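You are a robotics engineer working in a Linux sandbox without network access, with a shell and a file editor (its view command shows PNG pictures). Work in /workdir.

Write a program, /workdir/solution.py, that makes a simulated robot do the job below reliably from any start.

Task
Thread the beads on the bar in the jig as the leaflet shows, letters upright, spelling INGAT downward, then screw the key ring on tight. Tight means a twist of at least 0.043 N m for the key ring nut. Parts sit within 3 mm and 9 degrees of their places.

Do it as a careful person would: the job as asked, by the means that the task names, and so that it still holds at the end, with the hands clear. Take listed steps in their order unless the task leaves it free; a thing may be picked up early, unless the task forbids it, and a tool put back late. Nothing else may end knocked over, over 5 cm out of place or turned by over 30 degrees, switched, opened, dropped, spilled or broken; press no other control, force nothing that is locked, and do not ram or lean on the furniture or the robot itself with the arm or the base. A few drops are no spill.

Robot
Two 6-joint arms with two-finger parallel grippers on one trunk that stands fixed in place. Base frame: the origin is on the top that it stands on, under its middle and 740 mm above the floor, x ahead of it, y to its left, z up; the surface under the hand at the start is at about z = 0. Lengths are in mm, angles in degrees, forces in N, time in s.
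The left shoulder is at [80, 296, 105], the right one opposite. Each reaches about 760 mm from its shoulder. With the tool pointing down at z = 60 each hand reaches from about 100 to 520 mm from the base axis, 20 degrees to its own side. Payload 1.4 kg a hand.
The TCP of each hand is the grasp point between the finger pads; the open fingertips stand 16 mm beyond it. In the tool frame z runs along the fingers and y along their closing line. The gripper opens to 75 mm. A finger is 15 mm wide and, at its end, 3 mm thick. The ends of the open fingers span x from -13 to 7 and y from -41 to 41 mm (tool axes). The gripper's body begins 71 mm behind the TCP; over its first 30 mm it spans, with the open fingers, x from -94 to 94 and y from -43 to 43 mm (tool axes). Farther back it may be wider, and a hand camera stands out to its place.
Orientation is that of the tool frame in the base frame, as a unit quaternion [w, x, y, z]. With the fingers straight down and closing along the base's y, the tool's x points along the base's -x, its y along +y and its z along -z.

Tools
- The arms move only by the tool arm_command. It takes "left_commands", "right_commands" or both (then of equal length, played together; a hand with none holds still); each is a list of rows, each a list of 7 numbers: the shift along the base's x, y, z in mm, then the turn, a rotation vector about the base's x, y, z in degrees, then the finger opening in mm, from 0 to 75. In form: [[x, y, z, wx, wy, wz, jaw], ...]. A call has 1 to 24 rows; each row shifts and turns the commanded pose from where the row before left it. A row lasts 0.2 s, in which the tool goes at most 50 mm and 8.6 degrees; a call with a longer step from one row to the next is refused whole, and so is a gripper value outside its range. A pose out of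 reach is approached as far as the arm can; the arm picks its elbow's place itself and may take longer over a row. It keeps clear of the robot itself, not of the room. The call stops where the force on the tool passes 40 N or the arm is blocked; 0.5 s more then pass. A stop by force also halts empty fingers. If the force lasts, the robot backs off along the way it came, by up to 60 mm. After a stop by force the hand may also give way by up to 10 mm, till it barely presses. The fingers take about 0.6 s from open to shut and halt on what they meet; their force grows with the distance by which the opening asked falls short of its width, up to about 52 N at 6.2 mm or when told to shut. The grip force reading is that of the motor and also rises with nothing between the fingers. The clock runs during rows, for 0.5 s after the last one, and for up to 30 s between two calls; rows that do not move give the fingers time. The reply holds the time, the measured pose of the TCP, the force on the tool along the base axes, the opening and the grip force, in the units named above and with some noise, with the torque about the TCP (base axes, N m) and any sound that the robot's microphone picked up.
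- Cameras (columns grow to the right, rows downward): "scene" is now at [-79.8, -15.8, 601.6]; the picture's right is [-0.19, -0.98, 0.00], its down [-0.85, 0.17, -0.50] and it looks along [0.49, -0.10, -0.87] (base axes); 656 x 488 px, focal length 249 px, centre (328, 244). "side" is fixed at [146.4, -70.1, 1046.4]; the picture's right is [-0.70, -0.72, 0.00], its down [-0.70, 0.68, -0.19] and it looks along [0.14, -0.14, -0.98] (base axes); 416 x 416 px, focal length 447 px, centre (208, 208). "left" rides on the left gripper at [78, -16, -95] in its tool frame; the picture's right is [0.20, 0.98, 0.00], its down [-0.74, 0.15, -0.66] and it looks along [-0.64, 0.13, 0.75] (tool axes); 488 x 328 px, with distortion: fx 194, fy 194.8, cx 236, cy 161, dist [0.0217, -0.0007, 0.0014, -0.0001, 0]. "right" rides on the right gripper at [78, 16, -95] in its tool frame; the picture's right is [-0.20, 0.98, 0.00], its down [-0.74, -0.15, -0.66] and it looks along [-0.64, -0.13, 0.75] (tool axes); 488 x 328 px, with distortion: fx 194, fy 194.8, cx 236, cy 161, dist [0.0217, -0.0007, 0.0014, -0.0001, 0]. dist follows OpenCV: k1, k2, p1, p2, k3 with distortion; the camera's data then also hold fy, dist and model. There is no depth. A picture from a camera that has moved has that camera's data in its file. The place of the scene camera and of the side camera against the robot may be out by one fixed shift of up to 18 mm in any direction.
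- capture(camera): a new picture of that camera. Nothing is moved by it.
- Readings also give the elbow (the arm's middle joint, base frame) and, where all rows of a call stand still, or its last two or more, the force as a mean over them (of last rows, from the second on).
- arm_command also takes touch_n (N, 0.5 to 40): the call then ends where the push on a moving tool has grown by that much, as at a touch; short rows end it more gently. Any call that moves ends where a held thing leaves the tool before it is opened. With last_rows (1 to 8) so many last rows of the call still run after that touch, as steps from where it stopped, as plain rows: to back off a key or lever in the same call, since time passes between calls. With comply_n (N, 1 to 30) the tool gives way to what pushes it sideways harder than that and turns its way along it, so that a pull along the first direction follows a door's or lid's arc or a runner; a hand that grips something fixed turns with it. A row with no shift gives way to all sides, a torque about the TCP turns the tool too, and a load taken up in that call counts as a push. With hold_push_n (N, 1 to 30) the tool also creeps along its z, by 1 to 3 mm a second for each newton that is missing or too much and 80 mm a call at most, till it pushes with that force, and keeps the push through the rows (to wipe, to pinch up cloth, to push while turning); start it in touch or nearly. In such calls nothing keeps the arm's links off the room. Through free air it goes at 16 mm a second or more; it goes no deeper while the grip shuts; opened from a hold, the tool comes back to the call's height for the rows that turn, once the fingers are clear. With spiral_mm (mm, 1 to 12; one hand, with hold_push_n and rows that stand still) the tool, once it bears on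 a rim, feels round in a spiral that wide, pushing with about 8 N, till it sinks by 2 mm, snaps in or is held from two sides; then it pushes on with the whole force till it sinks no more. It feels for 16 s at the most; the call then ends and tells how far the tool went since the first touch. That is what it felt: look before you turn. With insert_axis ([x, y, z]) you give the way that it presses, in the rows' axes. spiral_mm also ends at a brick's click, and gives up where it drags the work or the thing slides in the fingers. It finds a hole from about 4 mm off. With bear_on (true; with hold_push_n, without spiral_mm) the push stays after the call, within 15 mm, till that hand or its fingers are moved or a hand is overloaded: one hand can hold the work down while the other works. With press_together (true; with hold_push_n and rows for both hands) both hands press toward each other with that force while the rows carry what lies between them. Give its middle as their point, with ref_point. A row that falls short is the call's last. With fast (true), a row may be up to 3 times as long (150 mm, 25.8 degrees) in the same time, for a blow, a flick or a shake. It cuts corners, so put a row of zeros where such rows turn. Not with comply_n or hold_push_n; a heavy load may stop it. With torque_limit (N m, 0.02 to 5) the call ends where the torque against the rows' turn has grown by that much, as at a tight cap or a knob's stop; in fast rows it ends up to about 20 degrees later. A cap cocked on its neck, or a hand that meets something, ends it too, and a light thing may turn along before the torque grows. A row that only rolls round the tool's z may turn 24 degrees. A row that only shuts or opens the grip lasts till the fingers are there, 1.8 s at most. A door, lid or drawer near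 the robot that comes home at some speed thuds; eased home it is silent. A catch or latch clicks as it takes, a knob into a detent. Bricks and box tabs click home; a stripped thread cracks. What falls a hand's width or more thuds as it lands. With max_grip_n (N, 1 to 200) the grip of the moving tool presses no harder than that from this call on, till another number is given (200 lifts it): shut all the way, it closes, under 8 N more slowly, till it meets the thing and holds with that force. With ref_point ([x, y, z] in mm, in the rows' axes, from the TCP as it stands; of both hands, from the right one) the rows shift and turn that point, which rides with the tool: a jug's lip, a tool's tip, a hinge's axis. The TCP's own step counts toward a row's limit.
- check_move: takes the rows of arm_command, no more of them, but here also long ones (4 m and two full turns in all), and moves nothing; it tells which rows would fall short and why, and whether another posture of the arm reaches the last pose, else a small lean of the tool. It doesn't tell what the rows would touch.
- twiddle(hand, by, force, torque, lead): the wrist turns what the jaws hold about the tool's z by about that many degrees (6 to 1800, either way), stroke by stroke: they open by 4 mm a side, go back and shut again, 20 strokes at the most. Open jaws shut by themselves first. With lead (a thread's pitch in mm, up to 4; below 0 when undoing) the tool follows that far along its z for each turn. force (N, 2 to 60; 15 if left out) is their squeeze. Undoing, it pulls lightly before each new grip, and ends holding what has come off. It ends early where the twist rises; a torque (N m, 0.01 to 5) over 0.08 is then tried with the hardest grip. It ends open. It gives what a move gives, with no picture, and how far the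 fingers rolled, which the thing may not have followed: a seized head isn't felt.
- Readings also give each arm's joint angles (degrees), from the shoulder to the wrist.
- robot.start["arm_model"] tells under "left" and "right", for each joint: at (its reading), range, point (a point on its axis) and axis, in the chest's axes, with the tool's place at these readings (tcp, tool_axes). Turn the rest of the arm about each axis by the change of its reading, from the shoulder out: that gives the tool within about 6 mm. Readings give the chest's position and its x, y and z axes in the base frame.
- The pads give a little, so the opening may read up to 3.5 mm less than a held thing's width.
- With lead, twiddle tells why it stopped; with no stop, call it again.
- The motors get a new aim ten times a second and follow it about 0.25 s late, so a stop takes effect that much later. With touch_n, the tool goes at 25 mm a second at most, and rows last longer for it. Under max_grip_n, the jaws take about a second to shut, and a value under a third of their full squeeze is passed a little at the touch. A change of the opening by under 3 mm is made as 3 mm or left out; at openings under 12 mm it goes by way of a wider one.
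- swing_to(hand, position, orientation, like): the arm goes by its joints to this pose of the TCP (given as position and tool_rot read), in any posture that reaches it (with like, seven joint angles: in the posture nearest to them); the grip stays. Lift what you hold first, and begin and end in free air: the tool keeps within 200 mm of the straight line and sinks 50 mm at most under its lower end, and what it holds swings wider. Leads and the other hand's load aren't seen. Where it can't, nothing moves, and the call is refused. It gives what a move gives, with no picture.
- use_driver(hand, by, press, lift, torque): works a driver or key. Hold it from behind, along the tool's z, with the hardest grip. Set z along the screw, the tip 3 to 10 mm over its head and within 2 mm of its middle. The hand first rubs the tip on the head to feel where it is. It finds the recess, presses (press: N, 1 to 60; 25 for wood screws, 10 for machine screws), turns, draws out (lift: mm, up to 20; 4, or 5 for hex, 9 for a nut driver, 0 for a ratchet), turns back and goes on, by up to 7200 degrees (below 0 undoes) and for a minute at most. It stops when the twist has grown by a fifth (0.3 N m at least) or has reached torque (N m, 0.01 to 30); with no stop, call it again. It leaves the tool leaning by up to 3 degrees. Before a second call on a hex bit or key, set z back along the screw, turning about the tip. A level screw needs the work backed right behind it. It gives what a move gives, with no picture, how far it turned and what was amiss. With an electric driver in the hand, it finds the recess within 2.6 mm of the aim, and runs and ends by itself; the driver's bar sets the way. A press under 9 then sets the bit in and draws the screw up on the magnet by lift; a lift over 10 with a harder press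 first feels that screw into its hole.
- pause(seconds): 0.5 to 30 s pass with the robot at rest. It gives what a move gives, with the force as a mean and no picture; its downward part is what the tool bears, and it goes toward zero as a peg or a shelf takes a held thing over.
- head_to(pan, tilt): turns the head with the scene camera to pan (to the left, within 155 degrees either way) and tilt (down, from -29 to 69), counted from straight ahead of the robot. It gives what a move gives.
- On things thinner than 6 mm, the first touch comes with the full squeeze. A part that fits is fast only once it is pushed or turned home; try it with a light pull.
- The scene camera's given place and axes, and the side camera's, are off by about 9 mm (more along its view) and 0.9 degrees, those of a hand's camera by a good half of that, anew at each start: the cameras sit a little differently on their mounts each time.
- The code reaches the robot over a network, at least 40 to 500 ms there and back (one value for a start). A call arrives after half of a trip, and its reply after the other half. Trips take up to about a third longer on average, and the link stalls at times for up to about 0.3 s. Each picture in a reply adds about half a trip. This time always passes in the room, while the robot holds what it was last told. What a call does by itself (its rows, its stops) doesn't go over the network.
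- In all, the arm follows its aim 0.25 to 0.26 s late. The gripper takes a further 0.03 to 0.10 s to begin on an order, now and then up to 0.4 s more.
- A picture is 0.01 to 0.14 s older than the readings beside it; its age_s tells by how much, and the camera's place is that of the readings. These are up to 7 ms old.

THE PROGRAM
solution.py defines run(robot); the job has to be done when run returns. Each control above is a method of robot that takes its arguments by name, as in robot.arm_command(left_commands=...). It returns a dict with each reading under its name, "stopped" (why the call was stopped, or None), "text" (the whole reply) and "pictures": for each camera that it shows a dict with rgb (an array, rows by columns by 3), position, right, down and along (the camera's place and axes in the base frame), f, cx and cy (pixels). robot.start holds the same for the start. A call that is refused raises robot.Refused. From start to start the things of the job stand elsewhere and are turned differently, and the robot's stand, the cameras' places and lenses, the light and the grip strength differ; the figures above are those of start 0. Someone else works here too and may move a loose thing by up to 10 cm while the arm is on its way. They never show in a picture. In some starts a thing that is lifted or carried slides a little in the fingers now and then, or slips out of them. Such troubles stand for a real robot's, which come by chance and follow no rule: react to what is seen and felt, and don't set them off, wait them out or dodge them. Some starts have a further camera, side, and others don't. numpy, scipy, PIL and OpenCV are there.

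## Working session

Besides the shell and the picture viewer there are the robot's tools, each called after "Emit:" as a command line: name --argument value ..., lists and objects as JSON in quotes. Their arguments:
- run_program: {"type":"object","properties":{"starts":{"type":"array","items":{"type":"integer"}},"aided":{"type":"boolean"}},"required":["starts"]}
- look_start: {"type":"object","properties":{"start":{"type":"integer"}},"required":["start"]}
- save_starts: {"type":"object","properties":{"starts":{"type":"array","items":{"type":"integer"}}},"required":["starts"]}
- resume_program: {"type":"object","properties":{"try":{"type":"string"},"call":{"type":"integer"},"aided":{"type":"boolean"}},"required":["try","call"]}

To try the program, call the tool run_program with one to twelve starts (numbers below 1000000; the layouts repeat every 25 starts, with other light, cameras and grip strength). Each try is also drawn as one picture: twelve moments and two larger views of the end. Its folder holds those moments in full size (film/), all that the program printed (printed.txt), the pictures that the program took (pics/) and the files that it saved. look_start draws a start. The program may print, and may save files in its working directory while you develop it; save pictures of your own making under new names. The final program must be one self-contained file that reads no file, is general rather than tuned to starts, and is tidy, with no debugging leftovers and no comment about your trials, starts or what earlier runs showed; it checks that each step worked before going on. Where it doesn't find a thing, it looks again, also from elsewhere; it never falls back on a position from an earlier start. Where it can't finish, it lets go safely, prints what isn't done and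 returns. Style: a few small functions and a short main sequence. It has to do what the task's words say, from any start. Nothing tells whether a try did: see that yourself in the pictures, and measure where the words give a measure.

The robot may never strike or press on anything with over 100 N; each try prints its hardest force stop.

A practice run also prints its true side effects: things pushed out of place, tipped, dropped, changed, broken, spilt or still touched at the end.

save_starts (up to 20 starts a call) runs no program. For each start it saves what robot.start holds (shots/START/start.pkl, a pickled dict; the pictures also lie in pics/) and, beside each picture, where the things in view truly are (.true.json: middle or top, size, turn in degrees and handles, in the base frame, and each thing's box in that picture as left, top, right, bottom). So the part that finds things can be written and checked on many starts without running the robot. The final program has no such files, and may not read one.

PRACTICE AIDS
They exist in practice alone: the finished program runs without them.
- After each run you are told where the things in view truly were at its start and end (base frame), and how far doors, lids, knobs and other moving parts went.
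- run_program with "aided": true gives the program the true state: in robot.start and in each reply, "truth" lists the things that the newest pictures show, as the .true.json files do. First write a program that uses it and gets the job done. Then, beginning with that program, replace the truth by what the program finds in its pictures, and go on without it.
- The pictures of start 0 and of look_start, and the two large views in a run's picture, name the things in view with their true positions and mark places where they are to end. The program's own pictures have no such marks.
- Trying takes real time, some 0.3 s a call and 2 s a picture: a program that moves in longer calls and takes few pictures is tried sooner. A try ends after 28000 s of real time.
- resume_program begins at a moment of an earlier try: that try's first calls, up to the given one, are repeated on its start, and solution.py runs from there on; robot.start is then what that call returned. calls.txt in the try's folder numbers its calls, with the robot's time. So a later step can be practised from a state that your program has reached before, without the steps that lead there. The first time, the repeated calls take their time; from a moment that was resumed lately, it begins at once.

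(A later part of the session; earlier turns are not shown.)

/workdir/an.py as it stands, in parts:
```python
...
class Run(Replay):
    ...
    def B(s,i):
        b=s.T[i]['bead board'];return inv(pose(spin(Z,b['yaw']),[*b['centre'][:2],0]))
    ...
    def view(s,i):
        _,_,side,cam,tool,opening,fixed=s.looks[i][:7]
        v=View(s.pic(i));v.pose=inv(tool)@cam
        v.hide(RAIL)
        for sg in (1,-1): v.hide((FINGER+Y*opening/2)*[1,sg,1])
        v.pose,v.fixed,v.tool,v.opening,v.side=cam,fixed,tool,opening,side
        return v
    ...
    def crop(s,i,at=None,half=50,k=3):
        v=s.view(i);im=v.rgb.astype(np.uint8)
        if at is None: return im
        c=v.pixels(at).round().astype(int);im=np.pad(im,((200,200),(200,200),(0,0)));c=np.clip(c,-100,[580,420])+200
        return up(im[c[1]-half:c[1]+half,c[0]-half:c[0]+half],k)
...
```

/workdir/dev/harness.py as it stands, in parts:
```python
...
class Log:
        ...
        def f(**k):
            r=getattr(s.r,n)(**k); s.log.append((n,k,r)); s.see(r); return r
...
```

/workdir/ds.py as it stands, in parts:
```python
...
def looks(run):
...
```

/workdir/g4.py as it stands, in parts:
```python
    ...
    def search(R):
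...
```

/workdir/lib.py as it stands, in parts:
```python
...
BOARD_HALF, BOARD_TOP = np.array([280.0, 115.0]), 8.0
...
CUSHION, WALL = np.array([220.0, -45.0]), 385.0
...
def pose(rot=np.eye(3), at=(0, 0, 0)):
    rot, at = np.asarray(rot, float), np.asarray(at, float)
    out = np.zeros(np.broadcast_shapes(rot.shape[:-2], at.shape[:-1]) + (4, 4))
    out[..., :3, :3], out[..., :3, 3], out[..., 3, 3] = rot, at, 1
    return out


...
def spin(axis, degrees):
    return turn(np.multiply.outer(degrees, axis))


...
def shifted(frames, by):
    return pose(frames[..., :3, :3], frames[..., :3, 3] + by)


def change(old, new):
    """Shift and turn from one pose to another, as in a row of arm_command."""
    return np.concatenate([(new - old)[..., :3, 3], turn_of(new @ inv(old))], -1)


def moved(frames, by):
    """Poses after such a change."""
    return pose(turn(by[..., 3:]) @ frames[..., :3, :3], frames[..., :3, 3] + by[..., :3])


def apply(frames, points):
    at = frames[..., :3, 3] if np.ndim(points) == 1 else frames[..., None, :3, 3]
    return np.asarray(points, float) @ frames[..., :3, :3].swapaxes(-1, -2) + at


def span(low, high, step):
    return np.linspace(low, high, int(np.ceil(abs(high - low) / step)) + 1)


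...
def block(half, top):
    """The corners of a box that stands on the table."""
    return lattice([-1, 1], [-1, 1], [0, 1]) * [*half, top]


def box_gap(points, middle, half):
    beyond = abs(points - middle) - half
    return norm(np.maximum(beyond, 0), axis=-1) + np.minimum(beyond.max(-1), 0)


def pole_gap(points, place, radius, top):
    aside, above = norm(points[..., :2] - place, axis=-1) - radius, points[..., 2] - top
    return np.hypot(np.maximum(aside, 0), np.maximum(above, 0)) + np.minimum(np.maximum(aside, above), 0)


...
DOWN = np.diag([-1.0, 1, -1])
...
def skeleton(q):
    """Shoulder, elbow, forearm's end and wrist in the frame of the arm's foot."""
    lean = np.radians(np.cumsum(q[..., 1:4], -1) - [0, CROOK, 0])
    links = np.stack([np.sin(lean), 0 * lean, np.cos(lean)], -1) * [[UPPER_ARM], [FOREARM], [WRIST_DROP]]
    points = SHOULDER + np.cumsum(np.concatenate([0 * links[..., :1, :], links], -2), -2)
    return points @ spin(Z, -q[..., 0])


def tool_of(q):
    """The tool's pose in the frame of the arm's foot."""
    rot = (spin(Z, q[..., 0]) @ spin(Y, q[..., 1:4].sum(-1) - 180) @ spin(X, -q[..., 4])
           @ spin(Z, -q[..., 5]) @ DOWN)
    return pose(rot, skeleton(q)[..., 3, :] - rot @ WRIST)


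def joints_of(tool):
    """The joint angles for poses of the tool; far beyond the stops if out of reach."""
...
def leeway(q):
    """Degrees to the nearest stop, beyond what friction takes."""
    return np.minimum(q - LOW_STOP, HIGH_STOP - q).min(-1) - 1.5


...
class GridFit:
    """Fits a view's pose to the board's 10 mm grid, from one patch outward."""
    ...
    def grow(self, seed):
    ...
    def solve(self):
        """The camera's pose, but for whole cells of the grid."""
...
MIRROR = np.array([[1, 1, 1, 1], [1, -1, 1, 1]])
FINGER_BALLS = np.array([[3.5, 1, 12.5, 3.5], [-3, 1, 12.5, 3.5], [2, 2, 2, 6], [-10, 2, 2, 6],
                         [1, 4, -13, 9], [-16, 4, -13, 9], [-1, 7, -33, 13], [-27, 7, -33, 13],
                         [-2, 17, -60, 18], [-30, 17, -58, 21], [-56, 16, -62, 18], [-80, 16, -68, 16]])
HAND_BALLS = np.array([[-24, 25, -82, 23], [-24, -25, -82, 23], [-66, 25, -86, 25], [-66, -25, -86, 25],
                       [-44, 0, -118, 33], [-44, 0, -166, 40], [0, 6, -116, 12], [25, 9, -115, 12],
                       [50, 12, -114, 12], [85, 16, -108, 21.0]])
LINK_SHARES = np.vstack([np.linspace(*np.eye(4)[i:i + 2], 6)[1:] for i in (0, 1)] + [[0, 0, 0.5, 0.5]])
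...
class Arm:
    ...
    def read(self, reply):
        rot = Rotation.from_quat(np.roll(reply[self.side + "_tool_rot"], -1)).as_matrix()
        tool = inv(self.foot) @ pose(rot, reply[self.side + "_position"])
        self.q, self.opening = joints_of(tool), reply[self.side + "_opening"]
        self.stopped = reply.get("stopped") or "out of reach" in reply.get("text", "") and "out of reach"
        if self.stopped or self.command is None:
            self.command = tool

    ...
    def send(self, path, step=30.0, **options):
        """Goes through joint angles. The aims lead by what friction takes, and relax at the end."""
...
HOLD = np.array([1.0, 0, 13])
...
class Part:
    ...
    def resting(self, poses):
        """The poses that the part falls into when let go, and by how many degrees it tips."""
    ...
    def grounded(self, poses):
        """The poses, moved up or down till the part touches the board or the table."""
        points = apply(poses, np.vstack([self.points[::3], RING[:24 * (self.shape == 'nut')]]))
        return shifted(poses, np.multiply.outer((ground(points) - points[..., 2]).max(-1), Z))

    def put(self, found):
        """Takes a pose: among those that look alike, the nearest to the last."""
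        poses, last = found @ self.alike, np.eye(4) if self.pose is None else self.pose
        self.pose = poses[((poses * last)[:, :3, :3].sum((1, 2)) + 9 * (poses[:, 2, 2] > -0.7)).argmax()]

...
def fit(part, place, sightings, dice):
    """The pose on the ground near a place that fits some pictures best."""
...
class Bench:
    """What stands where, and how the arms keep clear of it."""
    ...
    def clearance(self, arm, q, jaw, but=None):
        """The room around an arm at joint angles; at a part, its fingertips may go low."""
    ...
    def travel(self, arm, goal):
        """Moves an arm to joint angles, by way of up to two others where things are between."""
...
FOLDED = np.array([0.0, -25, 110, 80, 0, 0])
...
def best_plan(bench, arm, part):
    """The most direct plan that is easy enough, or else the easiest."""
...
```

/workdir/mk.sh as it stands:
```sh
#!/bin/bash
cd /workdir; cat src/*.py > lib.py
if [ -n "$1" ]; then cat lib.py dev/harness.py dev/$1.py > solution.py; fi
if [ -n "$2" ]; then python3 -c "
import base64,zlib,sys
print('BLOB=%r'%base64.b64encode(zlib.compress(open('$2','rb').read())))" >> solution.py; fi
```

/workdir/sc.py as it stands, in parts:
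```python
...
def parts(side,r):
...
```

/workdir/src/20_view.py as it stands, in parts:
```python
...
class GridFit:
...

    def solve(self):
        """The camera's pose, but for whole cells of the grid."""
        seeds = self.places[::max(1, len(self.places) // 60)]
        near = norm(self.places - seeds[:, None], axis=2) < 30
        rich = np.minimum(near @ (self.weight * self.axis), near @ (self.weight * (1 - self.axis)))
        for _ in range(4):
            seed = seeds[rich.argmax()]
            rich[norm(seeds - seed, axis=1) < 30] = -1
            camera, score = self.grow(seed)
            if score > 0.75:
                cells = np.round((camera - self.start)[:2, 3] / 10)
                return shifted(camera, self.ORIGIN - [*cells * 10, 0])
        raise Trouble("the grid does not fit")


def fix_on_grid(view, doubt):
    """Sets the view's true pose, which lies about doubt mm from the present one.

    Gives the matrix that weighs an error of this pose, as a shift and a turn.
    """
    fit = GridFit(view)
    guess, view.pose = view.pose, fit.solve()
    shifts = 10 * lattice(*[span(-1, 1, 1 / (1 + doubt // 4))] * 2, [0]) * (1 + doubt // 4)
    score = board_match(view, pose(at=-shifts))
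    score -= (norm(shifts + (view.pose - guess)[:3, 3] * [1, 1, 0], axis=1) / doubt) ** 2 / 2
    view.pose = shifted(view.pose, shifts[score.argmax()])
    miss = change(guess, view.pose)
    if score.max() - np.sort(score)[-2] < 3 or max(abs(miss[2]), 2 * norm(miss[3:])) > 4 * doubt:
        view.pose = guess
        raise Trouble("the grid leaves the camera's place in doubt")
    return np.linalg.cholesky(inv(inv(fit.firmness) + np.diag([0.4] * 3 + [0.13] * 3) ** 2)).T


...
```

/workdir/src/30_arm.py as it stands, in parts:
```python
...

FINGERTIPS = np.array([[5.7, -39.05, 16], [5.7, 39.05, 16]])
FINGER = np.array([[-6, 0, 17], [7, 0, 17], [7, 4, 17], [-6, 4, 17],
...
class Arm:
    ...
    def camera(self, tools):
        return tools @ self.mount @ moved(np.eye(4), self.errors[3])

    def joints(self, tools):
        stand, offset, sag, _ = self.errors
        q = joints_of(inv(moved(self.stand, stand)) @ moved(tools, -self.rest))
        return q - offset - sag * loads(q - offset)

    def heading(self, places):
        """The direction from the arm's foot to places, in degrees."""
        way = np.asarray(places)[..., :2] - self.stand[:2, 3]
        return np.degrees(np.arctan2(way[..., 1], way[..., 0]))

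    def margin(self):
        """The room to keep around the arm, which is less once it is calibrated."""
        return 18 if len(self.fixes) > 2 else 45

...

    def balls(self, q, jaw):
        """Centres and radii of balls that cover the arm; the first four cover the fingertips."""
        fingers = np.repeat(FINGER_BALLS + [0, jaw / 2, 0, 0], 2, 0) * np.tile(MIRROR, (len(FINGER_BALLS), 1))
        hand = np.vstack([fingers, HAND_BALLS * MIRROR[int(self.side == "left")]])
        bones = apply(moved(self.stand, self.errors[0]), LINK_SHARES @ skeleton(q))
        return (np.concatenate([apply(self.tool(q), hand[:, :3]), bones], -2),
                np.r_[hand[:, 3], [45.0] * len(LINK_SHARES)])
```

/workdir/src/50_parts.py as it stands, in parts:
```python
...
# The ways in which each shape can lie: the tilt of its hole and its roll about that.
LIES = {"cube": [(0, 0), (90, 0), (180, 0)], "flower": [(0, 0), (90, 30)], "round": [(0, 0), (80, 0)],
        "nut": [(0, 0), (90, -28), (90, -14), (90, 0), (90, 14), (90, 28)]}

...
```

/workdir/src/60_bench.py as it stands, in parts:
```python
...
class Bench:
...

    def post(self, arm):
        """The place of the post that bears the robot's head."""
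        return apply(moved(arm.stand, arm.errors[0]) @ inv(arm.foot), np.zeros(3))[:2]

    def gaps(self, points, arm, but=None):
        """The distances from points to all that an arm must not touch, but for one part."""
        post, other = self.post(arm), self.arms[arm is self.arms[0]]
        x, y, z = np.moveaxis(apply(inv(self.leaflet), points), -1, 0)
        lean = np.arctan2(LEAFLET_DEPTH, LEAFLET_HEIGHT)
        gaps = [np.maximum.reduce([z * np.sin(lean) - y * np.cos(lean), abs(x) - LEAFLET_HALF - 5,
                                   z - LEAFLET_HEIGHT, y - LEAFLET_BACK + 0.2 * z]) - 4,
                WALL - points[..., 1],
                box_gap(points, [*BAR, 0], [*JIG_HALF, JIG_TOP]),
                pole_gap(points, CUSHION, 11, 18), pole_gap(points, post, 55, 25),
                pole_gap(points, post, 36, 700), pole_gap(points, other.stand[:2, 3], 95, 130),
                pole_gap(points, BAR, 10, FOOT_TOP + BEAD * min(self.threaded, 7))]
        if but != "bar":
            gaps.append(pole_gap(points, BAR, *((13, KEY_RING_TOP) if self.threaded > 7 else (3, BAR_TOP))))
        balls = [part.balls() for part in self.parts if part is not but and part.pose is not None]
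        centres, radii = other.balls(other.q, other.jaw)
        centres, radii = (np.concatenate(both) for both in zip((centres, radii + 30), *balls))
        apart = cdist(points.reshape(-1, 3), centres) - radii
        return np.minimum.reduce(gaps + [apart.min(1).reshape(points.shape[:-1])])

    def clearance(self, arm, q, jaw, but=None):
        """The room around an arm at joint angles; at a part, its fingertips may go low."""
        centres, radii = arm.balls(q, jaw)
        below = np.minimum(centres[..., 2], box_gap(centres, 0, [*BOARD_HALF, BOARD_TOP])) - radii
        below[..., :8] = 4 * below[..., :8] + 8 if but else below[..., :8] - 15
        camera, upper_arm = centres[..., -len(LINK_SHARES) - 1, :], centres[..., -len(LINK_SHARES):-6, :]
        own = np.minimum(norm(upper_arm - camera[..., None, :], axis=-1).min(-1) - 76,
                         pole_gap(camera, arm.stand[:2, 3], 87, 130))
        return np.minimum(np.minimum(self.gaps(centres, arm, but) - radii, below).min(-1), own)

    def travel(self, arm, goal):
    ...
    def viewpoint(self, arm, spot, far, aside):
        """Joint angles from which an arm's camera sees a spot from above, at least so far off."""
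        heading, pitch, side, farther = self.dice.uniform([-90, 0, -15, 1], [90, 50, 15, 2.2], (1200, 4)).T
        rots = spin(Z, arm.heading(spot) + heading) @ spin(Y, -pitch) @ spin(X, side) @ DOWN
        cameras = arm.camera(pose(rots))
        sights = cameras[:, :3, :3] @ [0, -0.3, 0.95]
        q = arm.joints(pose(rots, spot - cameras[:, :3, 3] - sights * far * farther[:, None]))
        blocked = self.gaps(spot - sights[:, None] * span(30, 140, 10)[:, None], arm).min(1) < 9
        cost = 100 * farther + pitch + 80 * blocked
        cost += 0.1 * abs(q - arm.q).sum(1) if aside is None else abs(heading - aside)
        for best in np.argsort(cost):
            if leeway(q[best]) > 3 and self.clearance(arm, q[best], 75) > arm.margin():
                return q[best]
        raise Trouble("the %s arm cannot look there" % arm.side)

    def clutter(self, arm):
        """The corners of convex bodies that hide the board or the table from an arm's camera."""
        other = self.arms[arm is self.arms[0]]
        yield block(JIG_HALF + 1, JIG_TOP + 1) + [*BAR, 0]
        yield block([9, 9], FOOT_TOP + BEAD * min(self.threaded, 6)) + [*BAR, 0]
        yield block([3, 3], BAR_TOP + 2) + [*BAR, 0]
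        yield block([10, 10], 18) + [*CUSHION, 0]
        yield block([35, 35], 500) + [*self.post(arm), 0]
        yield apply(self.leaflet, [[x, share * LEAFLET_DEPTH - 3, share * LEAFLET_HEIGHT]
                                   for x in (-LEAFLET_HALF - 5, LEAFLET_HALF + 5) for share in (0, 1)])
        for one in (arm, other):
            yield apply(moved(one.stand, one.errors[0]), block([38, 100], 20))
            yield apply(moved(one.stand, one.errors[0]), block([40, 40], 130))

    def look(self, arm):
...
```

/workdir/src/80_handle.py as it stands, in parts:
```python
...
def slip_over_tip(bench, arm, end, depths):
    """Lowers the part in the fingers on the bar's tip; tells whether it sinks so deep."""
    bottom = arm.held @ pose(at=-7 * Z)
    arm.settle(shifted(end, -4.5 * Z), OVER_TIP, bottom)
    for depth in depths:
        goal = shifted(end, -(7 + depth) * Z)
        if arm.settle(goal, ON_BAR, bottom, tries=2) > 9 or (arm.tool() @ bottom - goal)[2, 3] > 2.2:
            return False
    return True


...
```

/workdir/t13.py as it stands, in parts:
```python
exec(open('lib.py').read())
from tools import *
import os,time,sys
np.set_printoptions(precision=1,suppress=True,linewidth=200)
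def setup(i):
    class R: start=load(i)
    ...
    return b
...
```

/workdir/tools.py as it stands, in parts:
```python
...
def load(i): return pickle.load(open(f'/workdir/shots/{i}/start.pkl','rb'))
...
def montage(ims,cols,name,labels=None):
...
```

View /workdir/tmp/m.png

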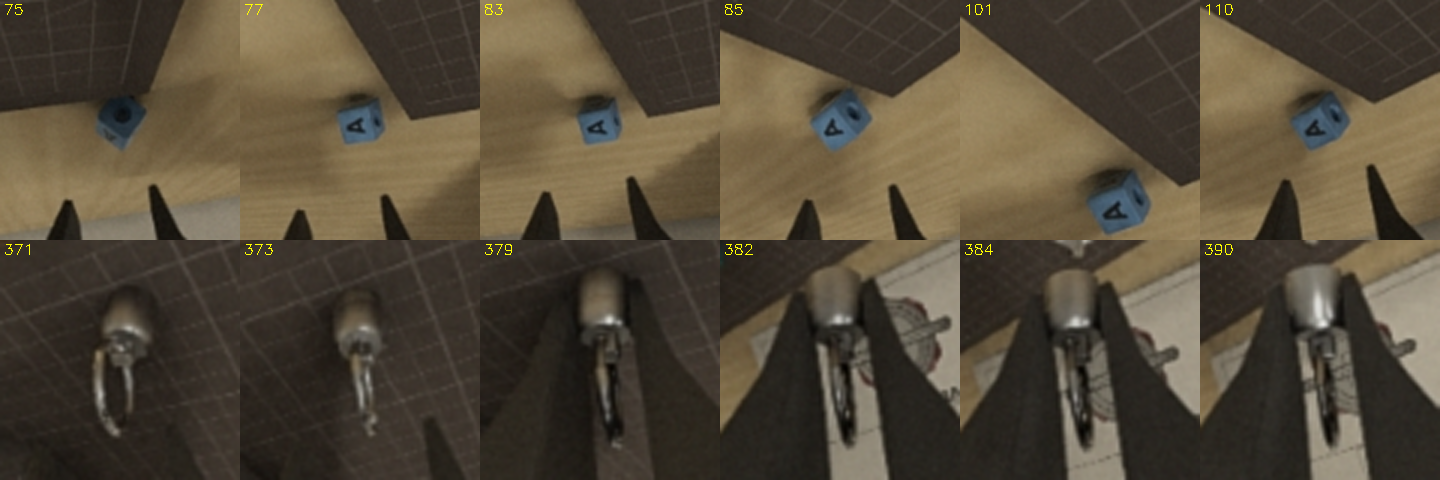

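```bash
cd /workdir && export OMP_NUM_THREADS=1 OPENBLAS_NUM_THREADS=1; cat > f1.py <<'E'
from an import *
# jump of the tool estimate against the read pose between successive fixes with little motion
for run in sys.argv[1:]:
    R=Run(run);last=None;rows=[]
    for i in sorted(R.looks):
        _,_,side,cam,tool,opening,fixed=R.looks[i][:7]
        if not fixed: continue
        j=max(k for k in range(i) if R.log[k][0] in('arm_command','start'));r=R.log[j][2]
        T=pose(Rotation.from_quat(np.roll(r[side+'_tool_rot'],-1)).as_matrix(),r[side+'_position']);T=R.B(i)@T
        d=change(T@pose(at=HOLD),tool@pose(at=HOLD))
        if last and norm(change(last[1],T)[:3])<45 and norm(change(last[1],T)[3:])<10: rows.append((i,*(d-last[2])))
        last=i,T,d
    rows=np.array(rows);n=norm(rows[:,1:4],axis=1);print(run,len(rows),'median',np.median(n).round(2),'p90',np.percentile(n,90).round(2))
    for k in np.argsort(-n)[:5]:
        i=int(rows[k,0]);v=R.view(i);f=GridFit(v);f.solve();C=inv(f.firmness);lever=R.looks[i][4]@np.r_[HOLD,1]-v.pose[:,3];J=np.c_[np.eye(3),np.radians(np.cross(np.eye(3),lever[:3])).T]
        print('  ',i,rows[k,1:],'pts',len(f.axis),'sd at tip',np.sqrt(np.diag(J@C@J.T)).round(2).tolist())
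E
python3 f1.py 029_start105 029_start104 028_start101 029_start100; python3 - <<'E'
from an import *
R=Run('029_start105');montage([R.crop(375),R.crop(379)],2,'m')
E
```

```text
029_start105 49 median 0.57 p90 1.31
   379 [-1.   4.4 -3.9 -1.9  1.5  1.7] pts 3000 sd at tip [0.1, 0.14, 0.14]
   20 [-0.9  0.7  3.2  0.2  0.  -0.1] pts 3000 sd at tip [0.11, 0.1, 0.1]
   110 [ 0.4 -0.9 -1.2 -0.   0.2 -0.1] pts 2440 sd at tip [0.1, 0.25, 0.22]
   352 [ 0.5 -1.4 -0.1 -0.  -0.1 -0.1] pts 3000 sd at tip [0.05, 0.06, 0.08]
   91 [-1.   0.2 -0.9 -0.2  0.2 -0.1] pts 3000 sd at tip [0.14, 0.08, 0.16]
029_start104 43 median 0.69 p90 1.86
   21 [ 1.2  0.1  3.8  0.1 -0.  -0.1] pts 3000 sd at tip [0.1, 0.11, 0.09]
   349 [ 0.7  0.1 -3.1  0.2  0.1 -0.2] pts 3000 sd at tip [0.16, 0.24, 0.1]
   180 [ 1.2  0.2  2.8  0.1 -0.   0.2] pts 3000 sd at tip [0.1, 0.17, 0.07]
   40 [-0.8 -0.8 -1.8 -0.2  0.   0.1] pts 3000 sd at tip [0.13, 0.19, 0.08]
   212 [-0.6  0.2  1.8  0.   0.1  0.1] pts 3000 sd at tip [0.11, 0.14, 0.07]
028_start101 76 median 0.51 p90 0.85
   20 [ 0.3 -0.1  2.5 -0.   0.1 -0.5] pts 3000 sd at tip [0.09, 0.09, 0.1]
   247 [-1.1  0.8 -0.1  0.1 -0.1  0.1] pts 3000 sd at tip [0.05, 0.12, 0.07]
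   259 [-1.2  0.5 -0.1 -0.1 -0.   0.2] pts 3000 sd at tip [0.05, 0.12, 0.07]
   292 [-0.9 -0.4  0.  -0.1 -0.   0.1] pts 3000 sd at tip [0.04, 0.04, 0.06]
   28 [-1.   0.1 -0.2 -0.1 -0.1  0. ] pts 3000 sd at tip [0.05, 0.05, 0.07]
029_start100 11 median 0.51 p90 1.42
   21 [ 0.3  1.2  0.9  0.1 -0.   0.1] pts 3000 sd at tip [0.1, 0.08, 0.18]
   54 [ 1.4 -0.1  0.4 -0.  -0.  -0. ] pts 3000 sd at tip [0.05, 0.05, 0.07]
   72 [-1.   0.6  0.2  0.1  0.1  0.2] pts 3000 sd at tip [0.13, 0.17, 0.08]
   101 [-0.7  0.6 -0.2 -0.   0.1  0.2] pts 3000 sd at tip [0.12, 0.15, 0.08]
   37 [-0.6  0.4 -0.1 -0.1 -0.   0. ] pts 3000 sd at tip [0.16, 0.2, 0.09]
```

View /workdir/tmp/m.png

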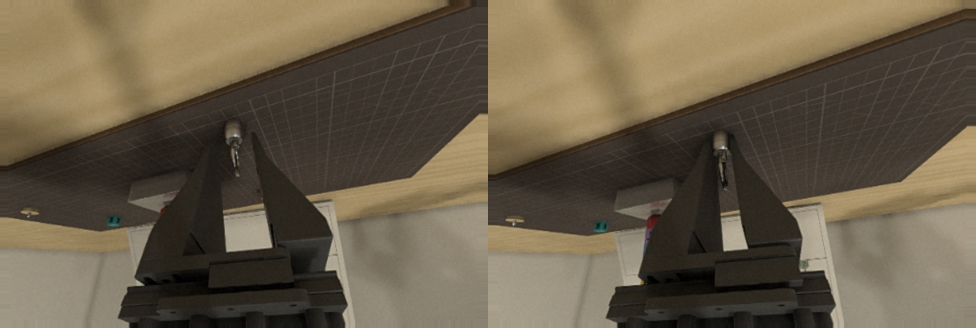

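```bash
cd /workdir && export OMP_NUM_THREADS=1 OPENBLAS_NUM_THREADS=1; cat > f2.py <<'E'
from an import *
def seeds_of(f,n=4):
    seeds=f.places[::max(1,len(f.places)//60)];near=norm(f.places-seeds[:,None],axis=2)<30
    rich=np.minimum(near@(f.weight*f.axis),near@(f.weight*(1-f.axis)))
    for _ in range(n):
        s=seeds[rich.argmax()];rich[norm(seeds-s,axis=1)<30]=-1;yield s
R=Run('029_start105');v=R.view(379);p=R.view(375).pose;v.pose=shifted(p,-9*Z);f=GridFit(v)
for s in seeds_of(f):
    c,sc=f.grow(s);print(s,round(sc,3),change(f.start,c))
for run in sys.argv[1:]:
    R=Run(run);S=[];bad=[]
    for i in sorted(R.looks):
        if not R.looks[i][6]: continue
        v=R.view(i)
        try: f=GridFit(v)
        except Trouble: continue
        res=[f.grow(s) for s in seeds_of(f,3)];sc=[r[1] for r in res];S.append(max(sc))
        for c,s in res:
            if s>0.7 and norm(change(f.start,c)[3:])>0.5: bad.append((i,round(s,2),round(max(sc),2),norm(change(f.start,c)[3:]).round(1)))
    print(run,len(S),np.percentile(S,[0,5,25,50]).round(2).tolist(),[tuple(map(float,b)) for b in bad])
E
python3 f2.py 029_start105 029_start104 028_start101
```

```text
[-205.3 -100.3] 0.766 [ 3.7  4.9 -0.6 -1.3  1.9  1.5]
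[-147.6  -89.7] 0.737 [-1.2 -1.  -1.1  0.6  0.3 -0.2]
[-239.9  -89.6] 0.737 [-1.2 -1.  -1.1  0.6  0.3 -0.2]
[-118.6 -105.8] 0.552 [-0.9  8.7 10.6 -6.2  0.4 -0.1]
029_start105 133 [0.76, 0.89, 0.93, 0.95] [(379.0, 0.73, 0.76, 3.0), (379.0, 0.74, 0.76, 3.0)]
029_start104 100 [0.8, 0.87, 0.92, 0.94] []
028_start101 155 [0.79, 0.88, 0.92, 0.95] []
```

```bash
cd /workdir && export OMP_NUM_THREADS=1 OPENBLAS_NUM_THREADS=1; python3 - <<'E'
def sub(f,a,b):
    s=open(f).read();assert a in s,(f,a);open(f,'w').write(s.replace(a,b))
sub('src/20_view.py','''    def solve(self):
        """The camera's pose, but for whole cells of the grid."""''','''    def solve(self, doubt):
        """The camera's pose, but for whole cells of the grid. The less expected, the better it has to fit."""''')
sub('src/20_view.py','''            if score > 0.75:''','''            if score > 0.7 + min(0.2 * norm(change(self.start, camera)[3:]) / doubt, 0.17):''')
sub('src/20_view.py','fit.solve()','fit.solve(doubt)')
sub('src/50_parts.py','''LIES = {"cube": [(0, 0), (90, 0), (180, 0)], "flower": [(0, 0), (90, 30)], "round": [(0, 0), (80, 0)],
        "nut": [(0, 0), (90, -28), (90, -14), (90, 0), (90, 14), (90, 28)]}''','''LIES = {"cube": [(0, 0), (90, 0), (90, 45), (180, 0)], "flower": [(0, 0), (90, 30)],
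        "round": [(0, 0), (80, 0)], "nut": [(0, 0), (90, -28), (90, -14), (90, 0), (90, 14), (90, 28)]}''')
sub('src/80_handle.py','bottom, tries=2) > 9','bottom, tries=3) > 9')
E
./mk.sh; cat > t15.py <<'E'
from t13 import *
class Rb:
    def arm_command(s,**k): raise KeyError
for i in sorted(map(int,os.listdir('shots'))):
    b=setup(i);a=b.arms[1];a.robot=Rb()
    for p in b.parts: p.pose=None
    try: b.travel(a,FOLDED)
    except KeyError: r='ok'
    except Trouble as t: r='NO'
    print(i,r,b.clearance(a,np.array([a.q,FOLDED]),75).round(),end='; ')
E
python3 t15.py
```

```text
0 ok [-34.  -9.]; 1 ok [ 4. 29.]; 2 ok [-31.  29.]; 3 ok [34. 29.]; 4 ok [31. 29.]; 5 ok [24. 29.]; 6 ok [-33.  -9.]; 7 ok [ 2. 29.]; 8 ok [-8. 29.]; 9 ok [-29.  29.]; 10 ok [-31.  29.]; 12 ok [83. 29.]; 13 ok [-31.  29.]; 14 ok [ 2. 29.]; 15 ok [-29.  29.]; 16 ok [10. 29.]; 17 ok [-34.  -9.]; 19 ok [24. 29.]; 20 ok [15. 29.]; 21 ok [-48.  29.]; 22 ok [ 2. 29.]; 23 ok [24. 29.]; 24 ok [-33.  -9.]; 25 ok [-33.  -9.]; 26 ok [ 3. 29.]; 36 ok [-29.  29.]; 
```

```bash
cd /workdir && export OMP_NUM_THREADS=1 OPENBLAS_NUM_THREADS=1; python3 - <<'E'
from an import *
for run in ('029_start104','029_start105','029_start100'):
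    R=Run(run)
    for i in range(0,4):
        n,k,r=R.log[i];print(run,i,n,list(k),r.get('left_joint angles'),r.get('right_joint angles'),r.get('stopped'))
E
```

```text
029_start104 0 start [] [0.6, 25.2, 0.0, 77.2, 78.3, 89.3, 1.0] [0.8, -20.9, 0.0, 110.9, 60.5, 89.3, 0.6] None
029_start104 1 arm_command ['right_commands'] [0.7, 25.2, 0.0, 77.2, 78.3, 89.3, 1.1] [-0.1, -25.1, 0.0, 110.2, 79.9, 90.1, -0.3] None
029_start104 2 arm_command ['left_commands'] [44.1, -1.9, 0.0, 89.0, 83.3, 86.7, -7.0] [0.0, -25.1, 0.0, 110.2, 79.9, 90.1, -0.3] None
029_start104 3 capture ['camera'] None None None
029_start105 0 start [] [0.8, 4.4, 0.0, 102.3, 73.8, 89.0, 1.1] [0.6, 25.9, 0.0, 73.7, 81.3, 89.3, 1.0] None
029_start105 1 arm_command ['left_commands'] [-0.1, -25.3, 0.0, 109.8, 80.5, 89.8, -0.4] [0.7, 25.9, 0.0, 73.7, 81.3, 89.3, 1.0] None
029_start105 2 arm_command ['right_commands'] [-0.1, -25.3, 0.0, 109.8, 80.5, 89.8, -0.4] [13.3, 8.5, 0.0, 79.2, 83.1, 80.4, 36.6] None
029_start105 3 capture ['camera'] None None None
029_start100 0 start [] [11.4, 4.1, 0.0, 98.9, 77.4, 89.3, 10.7] [0.5, 26.3, 0.0, 73.7, 81.6, 89.3, 0.7] None
029_start100 1 arm_command ['left_commands'] [0.1, -25.0, 0.0, 110.1, 79.9, 90.1, -0.1] [0.6, 26.3, 0.0, 73.7, 81.5, 89.3, 0.7] None
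029_start100 2 arm_command ['right_commands'] [0.1, -25.0, 0.0, 110.1, 79.9, 90.1, -0.1] [8.6, -17.9, 0.0, 104.3, 82.3, 82.4, 33.8] None
029_start100 3 capture ['camera'] None None None
```

```bash
cd /workdir && cat > dev/selfcol.py <<'E'
import re
def main(robot):
    b=Bench(robot);a=b.arms[0];rng=np.random.default_rng(1);out=[]
    a.jaw=27.;home=np.array([0,10,80,75,0,0.]);a.send([home])
    r=robot.r;shown=0
    while len(out)<900:
        rad=rng.uniform(55,170);az=rng.uniform(-70,70)
        at=spin(Z,az)@[rad,0,7]
        T=pose(spin(Z,az+rng.uniform(-180,180))@spin(Y,-rng.uniform(-60,60))@spin(X,rng.normal(0,12))@DOWN,at)@pose(at=-HOLD)
        q=joints_of(T)
        if leeway(q)<0: continue
        far=np.r_[q[0],10,80,min(q[3],75),q[4:]]
        path=np.vstack([np.linspace(a.q,far,7)[1:],far+(q-far)*(1-np.linspace(1,0,19)[1:,None]**1.6)])
        F=np.concatenate([[a.command],tool_of(path)]);rows=np.c_[change(F[:-1],F[1:]),[27.]*24]
        try: t=r.check_move(**{a.side+'_commands':rows.round(2).tolist()})['text']
        except r.Refused as e: t='refused '+str(e)
        out.append((path,t))
    pickle.dump(out,open('sc.pkl','wb'))
E
./mk.sh selfcol
```

```text
(no output)
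```

Emit:
run_program --starts '[0]' --aided true

```text
start 0: the program ran to its end; ended at 195 s after 901 calls; force stops 0; side effects: none; picture: runs/030_start0/film.png
truly, at the start (base frame, mm): red flower bead middle [401.0, -309.0, 15.0], turned -172.0 degrees; purple letter bead middle [253.0, -38.0, 15.0], turned 131.0 degrees; blue letter bead middle [463.0, -197.0, 15.0], turned 58.0 degrees; green letter bead middle [202.0, -274.0, 7.0], turned 47.0 degrees; yellow letter bead middle [513.0, -246.0, 15.0], turned 58.0 degrees; pink letter bead middle [358.0, -171.0, 15.0], turned 133.0 degrees; white round bead middle [72.0, -70.0, 8.0], turned -133.0 degrees; key ring nut middle [459.0, -478.0, 15.0], turned 126.0 degrees; charm bar middle [318.0, -240.0, 76.0], turned -45.0 degrees; teal letter bead middle [477.0, -308.0, 15.0], turned -55.0 degrees; bead board middle [332.0, -226.0, 15.0], turned -45.0 degrees; orange letter bead middle [301.0, -124.0, 15.0], turned -48.0 degrees; bead charm leaflet middle [556.0, -69.0, 133.0], turned -42.0 degrees
truly, at the end (base frame, mm): red flower bead middle [401.0, -309.0, 15.0], turned -172.0 degrees; purple letter bead middle [253.0, -38.0, 15.0], turned 131.0 degrees; blue letter bead middle [463.0, -197.0, 15.0], turned 58.0 degrees; green letter bead middle [202.0, -274.0, 7.0], turned 47.0 degrees; yellow letter bead middle [513.0, -246.0, 15.0], turned 58.0 degrees; pink letter bead middle [358.0, -171.0, 15.0], turned 133.0 degrees; white round bead middle [72.0, -70.0, 8.0], turned -133.0 degrees; key ring nut middle [459.0, -478.0, 15.0], turned 126.0 degrees; charm bar middle [318.0, -240.0, 76.0], turned -45.0 degrees; teal letter bead middle [477.0, -308.0,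 15.0], turned -55.0 degrees; bead board middle [332.0, -226.0, 15.0], turned -45.0 degrees; orange letter bead middle [301.0, -124.0, 15.0], turned -48.0 degrees; bead charm leaflet middle [556.0, -69.0, 133.0], turned -42.0 degrees
```

```bash
cd /workdir && export OMP_NUM_THREADS=1 OPENBLAS_NUM_THREADS=1; python3 - <<'E'
import pickle,re,collections
o=pickle.load(open('runs/030_start0/sc.pkl','rb'))
c=collections.Counter(re.sub(r'[-\d.]+','#',t)[:140] for p,t in o)
for k,v in c.most_common(8): print(v,k)
print([t for p,t in o if 'body' in t][0][:700])
E
```

```text
482 every row is in reach
74 right hand would fall short: row #, #, #, #, # (row #: the arm would meet the robot's body; short by # mm and # degrees; no clear posture re
63 right hand would fall short: row #, #, #, # (row #: the arm would meet the robot's body; short by # mm and # degrees; no clear posture reach
55 right hand would fall short: row #, #, #, #, #, # (row #: the arm would meet the robot's body; short by # mm and # degrees; no clear posture
50 right hand would fall short: row #, #, # (row #: the arm would meet the robot's body; short by # mm and # degrees; no clear posture reaches 
36 right hand would fall short: row #, # (row #: the arm would meet the robot's body; short by # mm and # degrees; no clear posture reaches the
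32 right hand would fall short: row #, #, #, #, #, #, # (row #: the arm would meet the robot's body; short by # mm and # degrees; no clear post
24 right hand would fall short: row # (row #: the arm would meet the robot's body; short by # mm and # degrees; no clear posture reaches the la
right hand would fall short: row 22, 23 (row 22: the arm would meet the robot's body; short by 4.0 mm and 0.0 degrees; no clear posture reaches the last pose from here; it does with the tool turned by [-15.0, -3.0, -2.0] degrees about the base axes)
```

```bash
cd /workdir && export OMP_NUM_THREADS=1 OPENBLAS_NUM_THREADS=1; cat > sc2.py <<'E'
from an import *
import re
o=pickle.load(open('runs/030_start0/sc.pkl','rb'))
Q=[];L=[]
for p,t in o:
    if 'every row' in t: Q.append(p[-1]);L.append(0)
    elif 'body' in t:
        k=int(re.search(r'row (\d+)',t).group(1))-1
        if k>6: Q+=[p[k-1],p[k]];L+=[0,1]
Q=np.array(Q);L=np.array(L)
ok=np.array([p[-1] for p,t in o if 'every row' in t]);T=tool_of(ok);c=apply(T,HOLD);r=norm(c[:,:2],axis=1)
allr=np.array([norm(apply(tool_of(p[-1]),HOLD)[:2]) for p,t in o])
for lo in range(50,170,15): print(lo,((r>=lo)&(r<lo+15)).sum(),((allr>=lo)&(allr<lo+15)).sum(),end='; ')
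print()
for k in np.argsort(r)[:10]: print(r[k].round(),c[k],ok[k].round(),'tz',T[k,:3,2].round(2).tolist(),'yz',T[k,2,1].round(2))
fingers=np.repeat(FINGER_BALLS+[0,27/2,0,0],2,0)*np.tile(MIRROR,(len(FINGER_BALLS),1))
hand=np.vstack([fingers,HAND_BALLS]);C=apply(tool_of(Q),hand[:,:3]);rad=hand[:,3];sk=skeleton(Q)
ua=np.linspace(sk[:,0],sk[:,1],12,axis=1)
gu=(norm(C[:,:,None]-ua[:,None],axis=-1).min(2)-rad)
def gap(p):
    return np.minimum.reduce([(pole_gap(C,np.zeros(2),p[0],p[1])-rad).min(1),gu.min(1)-p[2],(box_gap(C,[p[6],0,0],p[3:6])-rad).min(1)])
def cost(p): return np.log1p(np.exp(np.clip(gap(p)*(2*L-1)/1.5,-30,30))).mean()
best=min((minimize(cost,np.array([55,130,45,45,105,25,0])+np.random.randn(7)*6,method='Powell') for _ in range(4)),key=lambda s:s.fun)
g=gap(best.x);print(best.x,best.fun,'blocked with gap',np.percentile(g[L==1],[50,90,97,100]),'free with gap',np.percentile(g[L==0],[0,3,10]))
E
python3 sc2.py
```

```text
50 9 61; 65 19 111; 80 34 105; 95 70 138; 110 65 119; 125 89 126; 140 85 113; 155 111 127; 
56.0 [55.1 -8.8  7. ] [-51.  23. 138.  69.  -6.  24.] tz [-0.4, 0.66, -0.63] yz -0.25
57.0 [ 30.5 -47.7   7. ] [-34.  31. 132.  72.   7.  -1.] tz [-0.74, 0.35, -0.57] yz -0.05
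57.0 [33. 46.  7.] [ 47.  34. 130.  74.  -0.   9.] tz [-0.57, -0.62, -0.54] yz -0.13
58.0 [51.4 26.8  7. ] [-17.  26. 137.  69. -13.   0.] tz [-0.67, 0.43, -0.6] yz 0.13
59.0 [59.1 -3.1  7. ] [ 11.   3. 142.  68.  -5. -40.] tz [-0.54, -0.02, -0.84] yz 0.4
60.0 [59.4  4.2  7. ] [ -8.  29. 132.  72.  -3.   2.] tz [-0.78, 0.17, -0.61] yz 0.01
61.0 [ 45.4 -40.8   7. ] [-32.  -2. 143.  67.  13.  42.] tz [-0.51, 0.07, -0.86] yz -0.46
61.0 [46.2 40.5  7. ] [ 34.  15. 137.  69.   2.  20.] tz [-0.51, -0.4, -0.76] yz -0.25
62.0 [ 60.5 -14.3   7. ] [-15.  25. 132.  71.   1.   6.] tz [-0.73, 0.18, -0.66] yz -0.09
65.0 [65.3  1.6  7. ] [ 27.  18. 136.  69.   3. -23.] tz [-0.58, -0.36, -0.73] yz 0.22
[ 41.6 131.1  39.2  24.7  94.8  62.    4.2] 0.9726629818632844 blocked with gap [ -3.4   5.8 102.1 207.6] free with gap [-11.4  -2.9   0.1]
```

```bash
cd /workdir && export OMP_NUM_THREADS=1 OPENBLAS_NUM_THREADS=1; cat >> sc2.py <<'E'
bones=LINK_SHARES@sk;allc=np.concatenate([C,bones],1);allr=np.r_[rad,[45]*11]
post=(norm(allc[...,:2]-[-60,300],axis=-1)-allr)
print('far blocked');
for k in np.flatnonzero((L==1)&(g>12))[:14]: print(Q[k].round(),g[k].round(),post[k].min().round(),post[k].argmin(),allc[k,post[k].argmin()].round())
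keep=(post.min(1)>110)
def cost2(p): return np.log1p(np.exp(np.clip((gap(p)*(2*L-1)/1.5)[keep],-30,30))).mean()
best=min((minimize(cost2,np.array([55,130,45,45,105,25,0])+np.random.randn(7)*6,method='Powell') for _ in range(4)),key=lambda s:s.fun)
g=gap(best.x);print(best.x,best.fun,keep.sum(),'blocked with gap',np.percentile(g[keep&(L==1)],[50,90,97,100]),'free with gap',np.percentile(g[keep&(L==0)],[0,3,10]))
p=best.x;G=np.stack([(pole_gap(C,np.zeros(2),p[0],p[1])-rad),gu-p[2],(box_gap(C,[p[6],0,0],p[3:6])-rad)],1).reshape(len(C),-1)
import collections;print(collections.Counter(divmod(int(x),34) for x in G[keep&(L==1)].argmin(1)).most_common(12))
E
python3 sc2.py | tail -18
```

```text
[-17.7 133.3  39.4  25.4  95.   61.3   3.7] 0.9747319951626081 blocked with gap [ -3.4   6.1 101.9 207.4] free with gap [-11.5  -3.2   0.1]
far blocked
[ 89.  17. 137.  50.  25.  -9.] 12.0 32.0 43 [  5. 259. 166.]
[100.  -1. 118.  65.  21.  -2.] 48.0 3.0 43 [-43. 256. 311.]
[ 88.  20. 132.  65.  23. -22.] 16.0 30.0 43 [ 12. 277. 163.]
[ 96.  -2. 112.  61.   9. -23.] 87.0 -12.0 26 [-49. 292. 185.]
[ 92.  17. 119.  61.  29. -24.] 72.0 5.0 44 [-10. 299. 186.]
[103.  16. 100.  65.  25. -19.] 106.0 -28.0 42 [-63. 283. 315.]
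[104.   2. 100.  60.  24. -46.] 153.0 -25.0 44 [-73. 286. 340.]
[ 91.  14. 113.  57.   7.  -8.] 86.0 14.0 44 [ -3. 314. 227.]
[ 93.  -3. 125.  51.  18. -38.] 94.0 25.0 44 [-12. 249. 253.]
[104.   7.  95.  63.  15. -16.] 119.0 -33.0 43 [-71. 295. 376.]
[ 96.   4. 110.  64.   8. -10.] 76.0 -15.0 26 [-51. 305. 168.]
[ 91.   8. 115.  64.  14. -16.] 65.0 8.0 43 [ -7. 295. 283.]
[101.  11. 102.  64.  16. -15.] 101.0 -33.0 43 [-61. 312. 325.]
[ 93.  17. 116.  58.  17. -10.] 74.0 2.0 44 [-15. 311. 197.]
[ 14.9 130.   39.4  24.8  96.2  60.6   3.1] 0.3736597501033019 1145 blocked with gap [-3.8  2.9  6.7 10.3] free with gap [-10.8  -2.8  -0.1]
[((1, 33), 131), ((1, 17), 28), ((1, 16), 19), ((2, 19), 14), ((2, 13), 13), ((2, 17), 13), ((1, 19), 9), ((1, 24), 8), ((1, 18), 7), ((1, 25), 7), ((2, 1), 7), ((2, 15), 6)]
```

```bash
cd /workdir && export OMP_NUM_THREADS=1 OPENBLAS_NUM_THREADS=1; python3 - <<'E'
def sub(f,a,b):
    s=open(f).read();assert a in s,(f,a);open(f,'w').write(s.replace(a,b))
sub('src/60_bench.py','''        camera, upper_arm = centres[..., -len(LINK_SHARES) - 1, :], centres[..., -len(LINK_SHARES):-6, :]
        own = np.minimum(norm(upper_arm - camera[..., None, :], axis=-1).min(-1) - 76,
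                         pole_gap(camera, arm.stand[:2, 3], 87, 130))
        return np.minimum(np.minimum(self.gaps(centres, arm, but) - radii, below).min(-1), own)
''','''        return np.minimum(np.minimum(self.gaps(centres, arm, but) - radii, below).min(-1), arm.own_room(centres))
''')
sub('src/30_arm.py','''    def balls(self, q, jaw):''','''    def base(self):
        """The pose of the robot's base frame."""
        return moved(self.stand, self.errors[0]) @ inv(self.foot)

    def balls(self, q, jaw):''')
sub('src/60_bench.py','''    def post(self, arm):
        """The place of the post that bears the robot's head."""
        return apply(moved(arm.stand, arm.errors[0]) @ inv(arm.foot), np.zeros(3))[:2]

''','')
sub('src/60_bench.py','''        post, other = self.post(arm), self.arms[arm is self.arms[0]]
''','''        other, from_base = self.arms[arm is self.arms[0]], apply(inv(arm.base()), points)
''')
sub('src/60_bench.py','''                pole_gap(points, CUSHION, 11, 18), pole_gap(points, post, 55, 25),
                pole_gap(points, post, 36, 700), pole_gap(points, other.stand[:2, 3], 95, 130),
''','''                pole_gap(points, CUSHION, 11, 18),
                pole_gap(from_base, 0, 55, 25), pole_gap(from_base, 0, 38, 700),
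                box_gap(from_base, arm.foot[:3, 3], ARM_FOOT), box_gap(from_base, other.foot[:3, 3], ARM_FOOT),
                pole_gap(from_base, other.foot[:2, 3], 60, 130),
''')
sub('src/60_bench.py','''        yield block([35, 35], 500) + [*self.post(arm), 0]
''','''        yield apply(arm.base(), block([35, 35], 500))
''')
sub('src/60_bench.py','''            yield apply(moved(one.stand, one.errors[0]), block([38, 100], 20))
            yield apply(moved(one.stand, one.errors[0]), block([40, 40], 130))
''','''            yield apply(arm.base() @ one.foot, block(ARM_FOOT[:2], 20))
            yield apply(arm.base() @ one.foot, block([40, 40], 130))
''')
sub('src/60_bench.py','''        return np.minimum(np.minimum(self.gaps(centres, arm, but) - radii, below).min(-1), arm.own_room(centres))
''','''        hand, upper_arm = np.split(centres, [-len(LINK_SHARES), -6], -2)[:2]
        own = norm(hand[..., None, :] - upper_arm[..., None, :, :], axis=-1).min(-1) - radii[:hand.shape[-2]] - 50
        return np.minimum(np.minimum(self.gaps(centres, arm, but) - radii, below).min(-1), own.min(-1))
''')
sub('src/30_arm.py','FINGERTIPS = ','ARM_FOOT = np.array([38.0, 102, 68])\nFINGERTIPS = ')
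sub('src/60_bench.py','''        heading, pitch, side, farther = self.dice.uniform([-90, 0, -15, 1], [90, 50, 15, 2.2], (1200, 4)).T
        rots = spin(Z, arm.heading(spot) + heading) @ spin(Y, -pitch) @ spin(X, side) @ DOWN
        cameras = arm.camera(pose(rots))
        sights = cameras[:, :3, :3] @ [0, -0.3, 0.95]
        q = arm.joints(pose(rots, spot - cameras[:, :3, 3] - sights * far * farther[:, None]))
        blocked = self.gaps(spot - sights[:, None] * span(30, 140, 10)[:, None], arm).min(1) < 9
        cost = 100 * farther + pitch + 80 * blocked
        cost += 0.1 * abs(q - arm.q).sum(1) if aside is None else abs(heading - aside)
        for best in np.argsort(cost):
            if leeway(q[best]) > 3 and self.clearance(arm, q[best], 75) > arm.margin():
                return q[best]
''','''        heading, pitch, side, farther = self.dice.uniform([-120, -45, -20, 1], [120, 50, 20, 2.2], (4000, 4)).T
        rots = spin(Z, arm.heading(spot) + heading) @ spin(Y, -pitch) @ spin(X, side) @ DOWN
        cameras = arm.camera(pose(rots))
        sights = cameras[:, :3, :3] @ [0, -0.3, 0.95]
        q = arm.joints(pose(rots, spot - cameras[:, :3, 3] - sights * far * farther[:, None]))
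        blocked = self.gaps(spot - sights[:, None] * span(30, 140, 10)[:, None], arm).min(1) < 9
        cost = 100 * farther + np.maximum(pitch, -3 * pitch) + 80 * blocked
        cost += 0.1 * abs(q - arm.q).sum(1) if aside is None else abs(heading - aside)
        for best in sorted(np.flatnonzero(leeway(q) > 3), key=cost.take):
            if self.clearance(arm, q[best], 75) > arm.margin():
                return q[best]
''')
E
./mk.sh; cat > t16.py <<'E'
from t13 import *
# feasibility map for a moved part: look + plan
import collections
i=int(sys.argv[1]);b=setup(i);b.arms[1].q=FOLDED;a=b.arms[0];a.fixes=[0]*9
rng=np.random.default_rng(i);res=collections.Counter()
P0=[p.pose for p in b.parts]
for t in range(int(sys.argv[2])):
    k=rng.integers(8)
    for j,p in enumerate(b.parts): p.pose=P0[j] if j>=k else None
    p=b.parts[k];b.threaded=k
    if p.pose is None: continue
    while 1:
        d=spin(Z,rng.uniform(0,360))@X*rng.uniform(50,100);at=p.pose[:3,3]+d
        edge=min(BOARD_HALF-abs(at[:2]))
        if b.gaps(at[None]*[1,1,0]+[0,0,12],a,p)[0]>16 and abs(edge)>10: break
    p.pose=p.grounded(shifted(p.pose,d));seq=''
    try:
        b.viewpoint(a,p.pose[:3,3],150,45)
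        for step in range(5):
            P=best_plan(b,a,p)
            if P.threads: break
            p.put(p.resting(P.end)[0])
        res['ok']+=1
    except Trouble as e:
        res['bad']+=1;base=apply(inv(a.base()),at);print(i,p.colour,at[:2].round(),'base',base[:2].round(),a.side,'r',norm(base[:2]-a.foot[:2,3]).round(),'gap',b.gaps(at[None],a,p).round(),str(e)[:22],step)
print(i,dict(res))
E
for i in 0 5 6 12; do python3 t16.py $i 60; done & for i in 1 3 16 23; do python3 t16.py $i 60; done; wait
```

```text
1 {'ok': 60}
0 green [-107. -194.] base [ 119. -287.] right r 60.0 gap [21.] there is no way to tak 0
0 {'ok': 59, 'bad': 1}
3 yellow [276. 161.] base [ 222. -252.] left r 575.0 gap [76.] there is no way to tak 0
3 steel [ 297. -106.] base [ 19. -78.] left r 380.0 gap [25.] there is no way to tak 0
3 {'ok': 58, 'bad': 2}
5 blue [394. 138.] base [ 779. -337.] right r 720.0 gap [152.] there is no way to tak 0
5 blue [392.  92.] base [ 745. -368.] right r 689.0 gap [156.] there is no way to tak 0
5 blue [395. 116.] base [ 764. -353.] right r 706.0 gap [155.] there is no way to tak 0
5 blue [365. 160.] base [ 774. -301.] right r 714.0 gap [120.] there is no way to tak 0
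5 blue [322. 173.] base [ 753. -262.] right r 694.0 gap [77.] there is no way to tak 0
5 blue [342. 180.] base [ 772. -271.] right r 713.0 gap [96.] there is no way to tak 0
5 {'ok': 54, 'bad': 6}
16 steel [337.   0.] base [  66. -181.] left r 481.0 gap [17.] there is no way to tak 0
16 {'ok': 59, 'bad': 1}
6 {'ok': 51}
23 {'ok': 60}
12 {'ok': 60}
```

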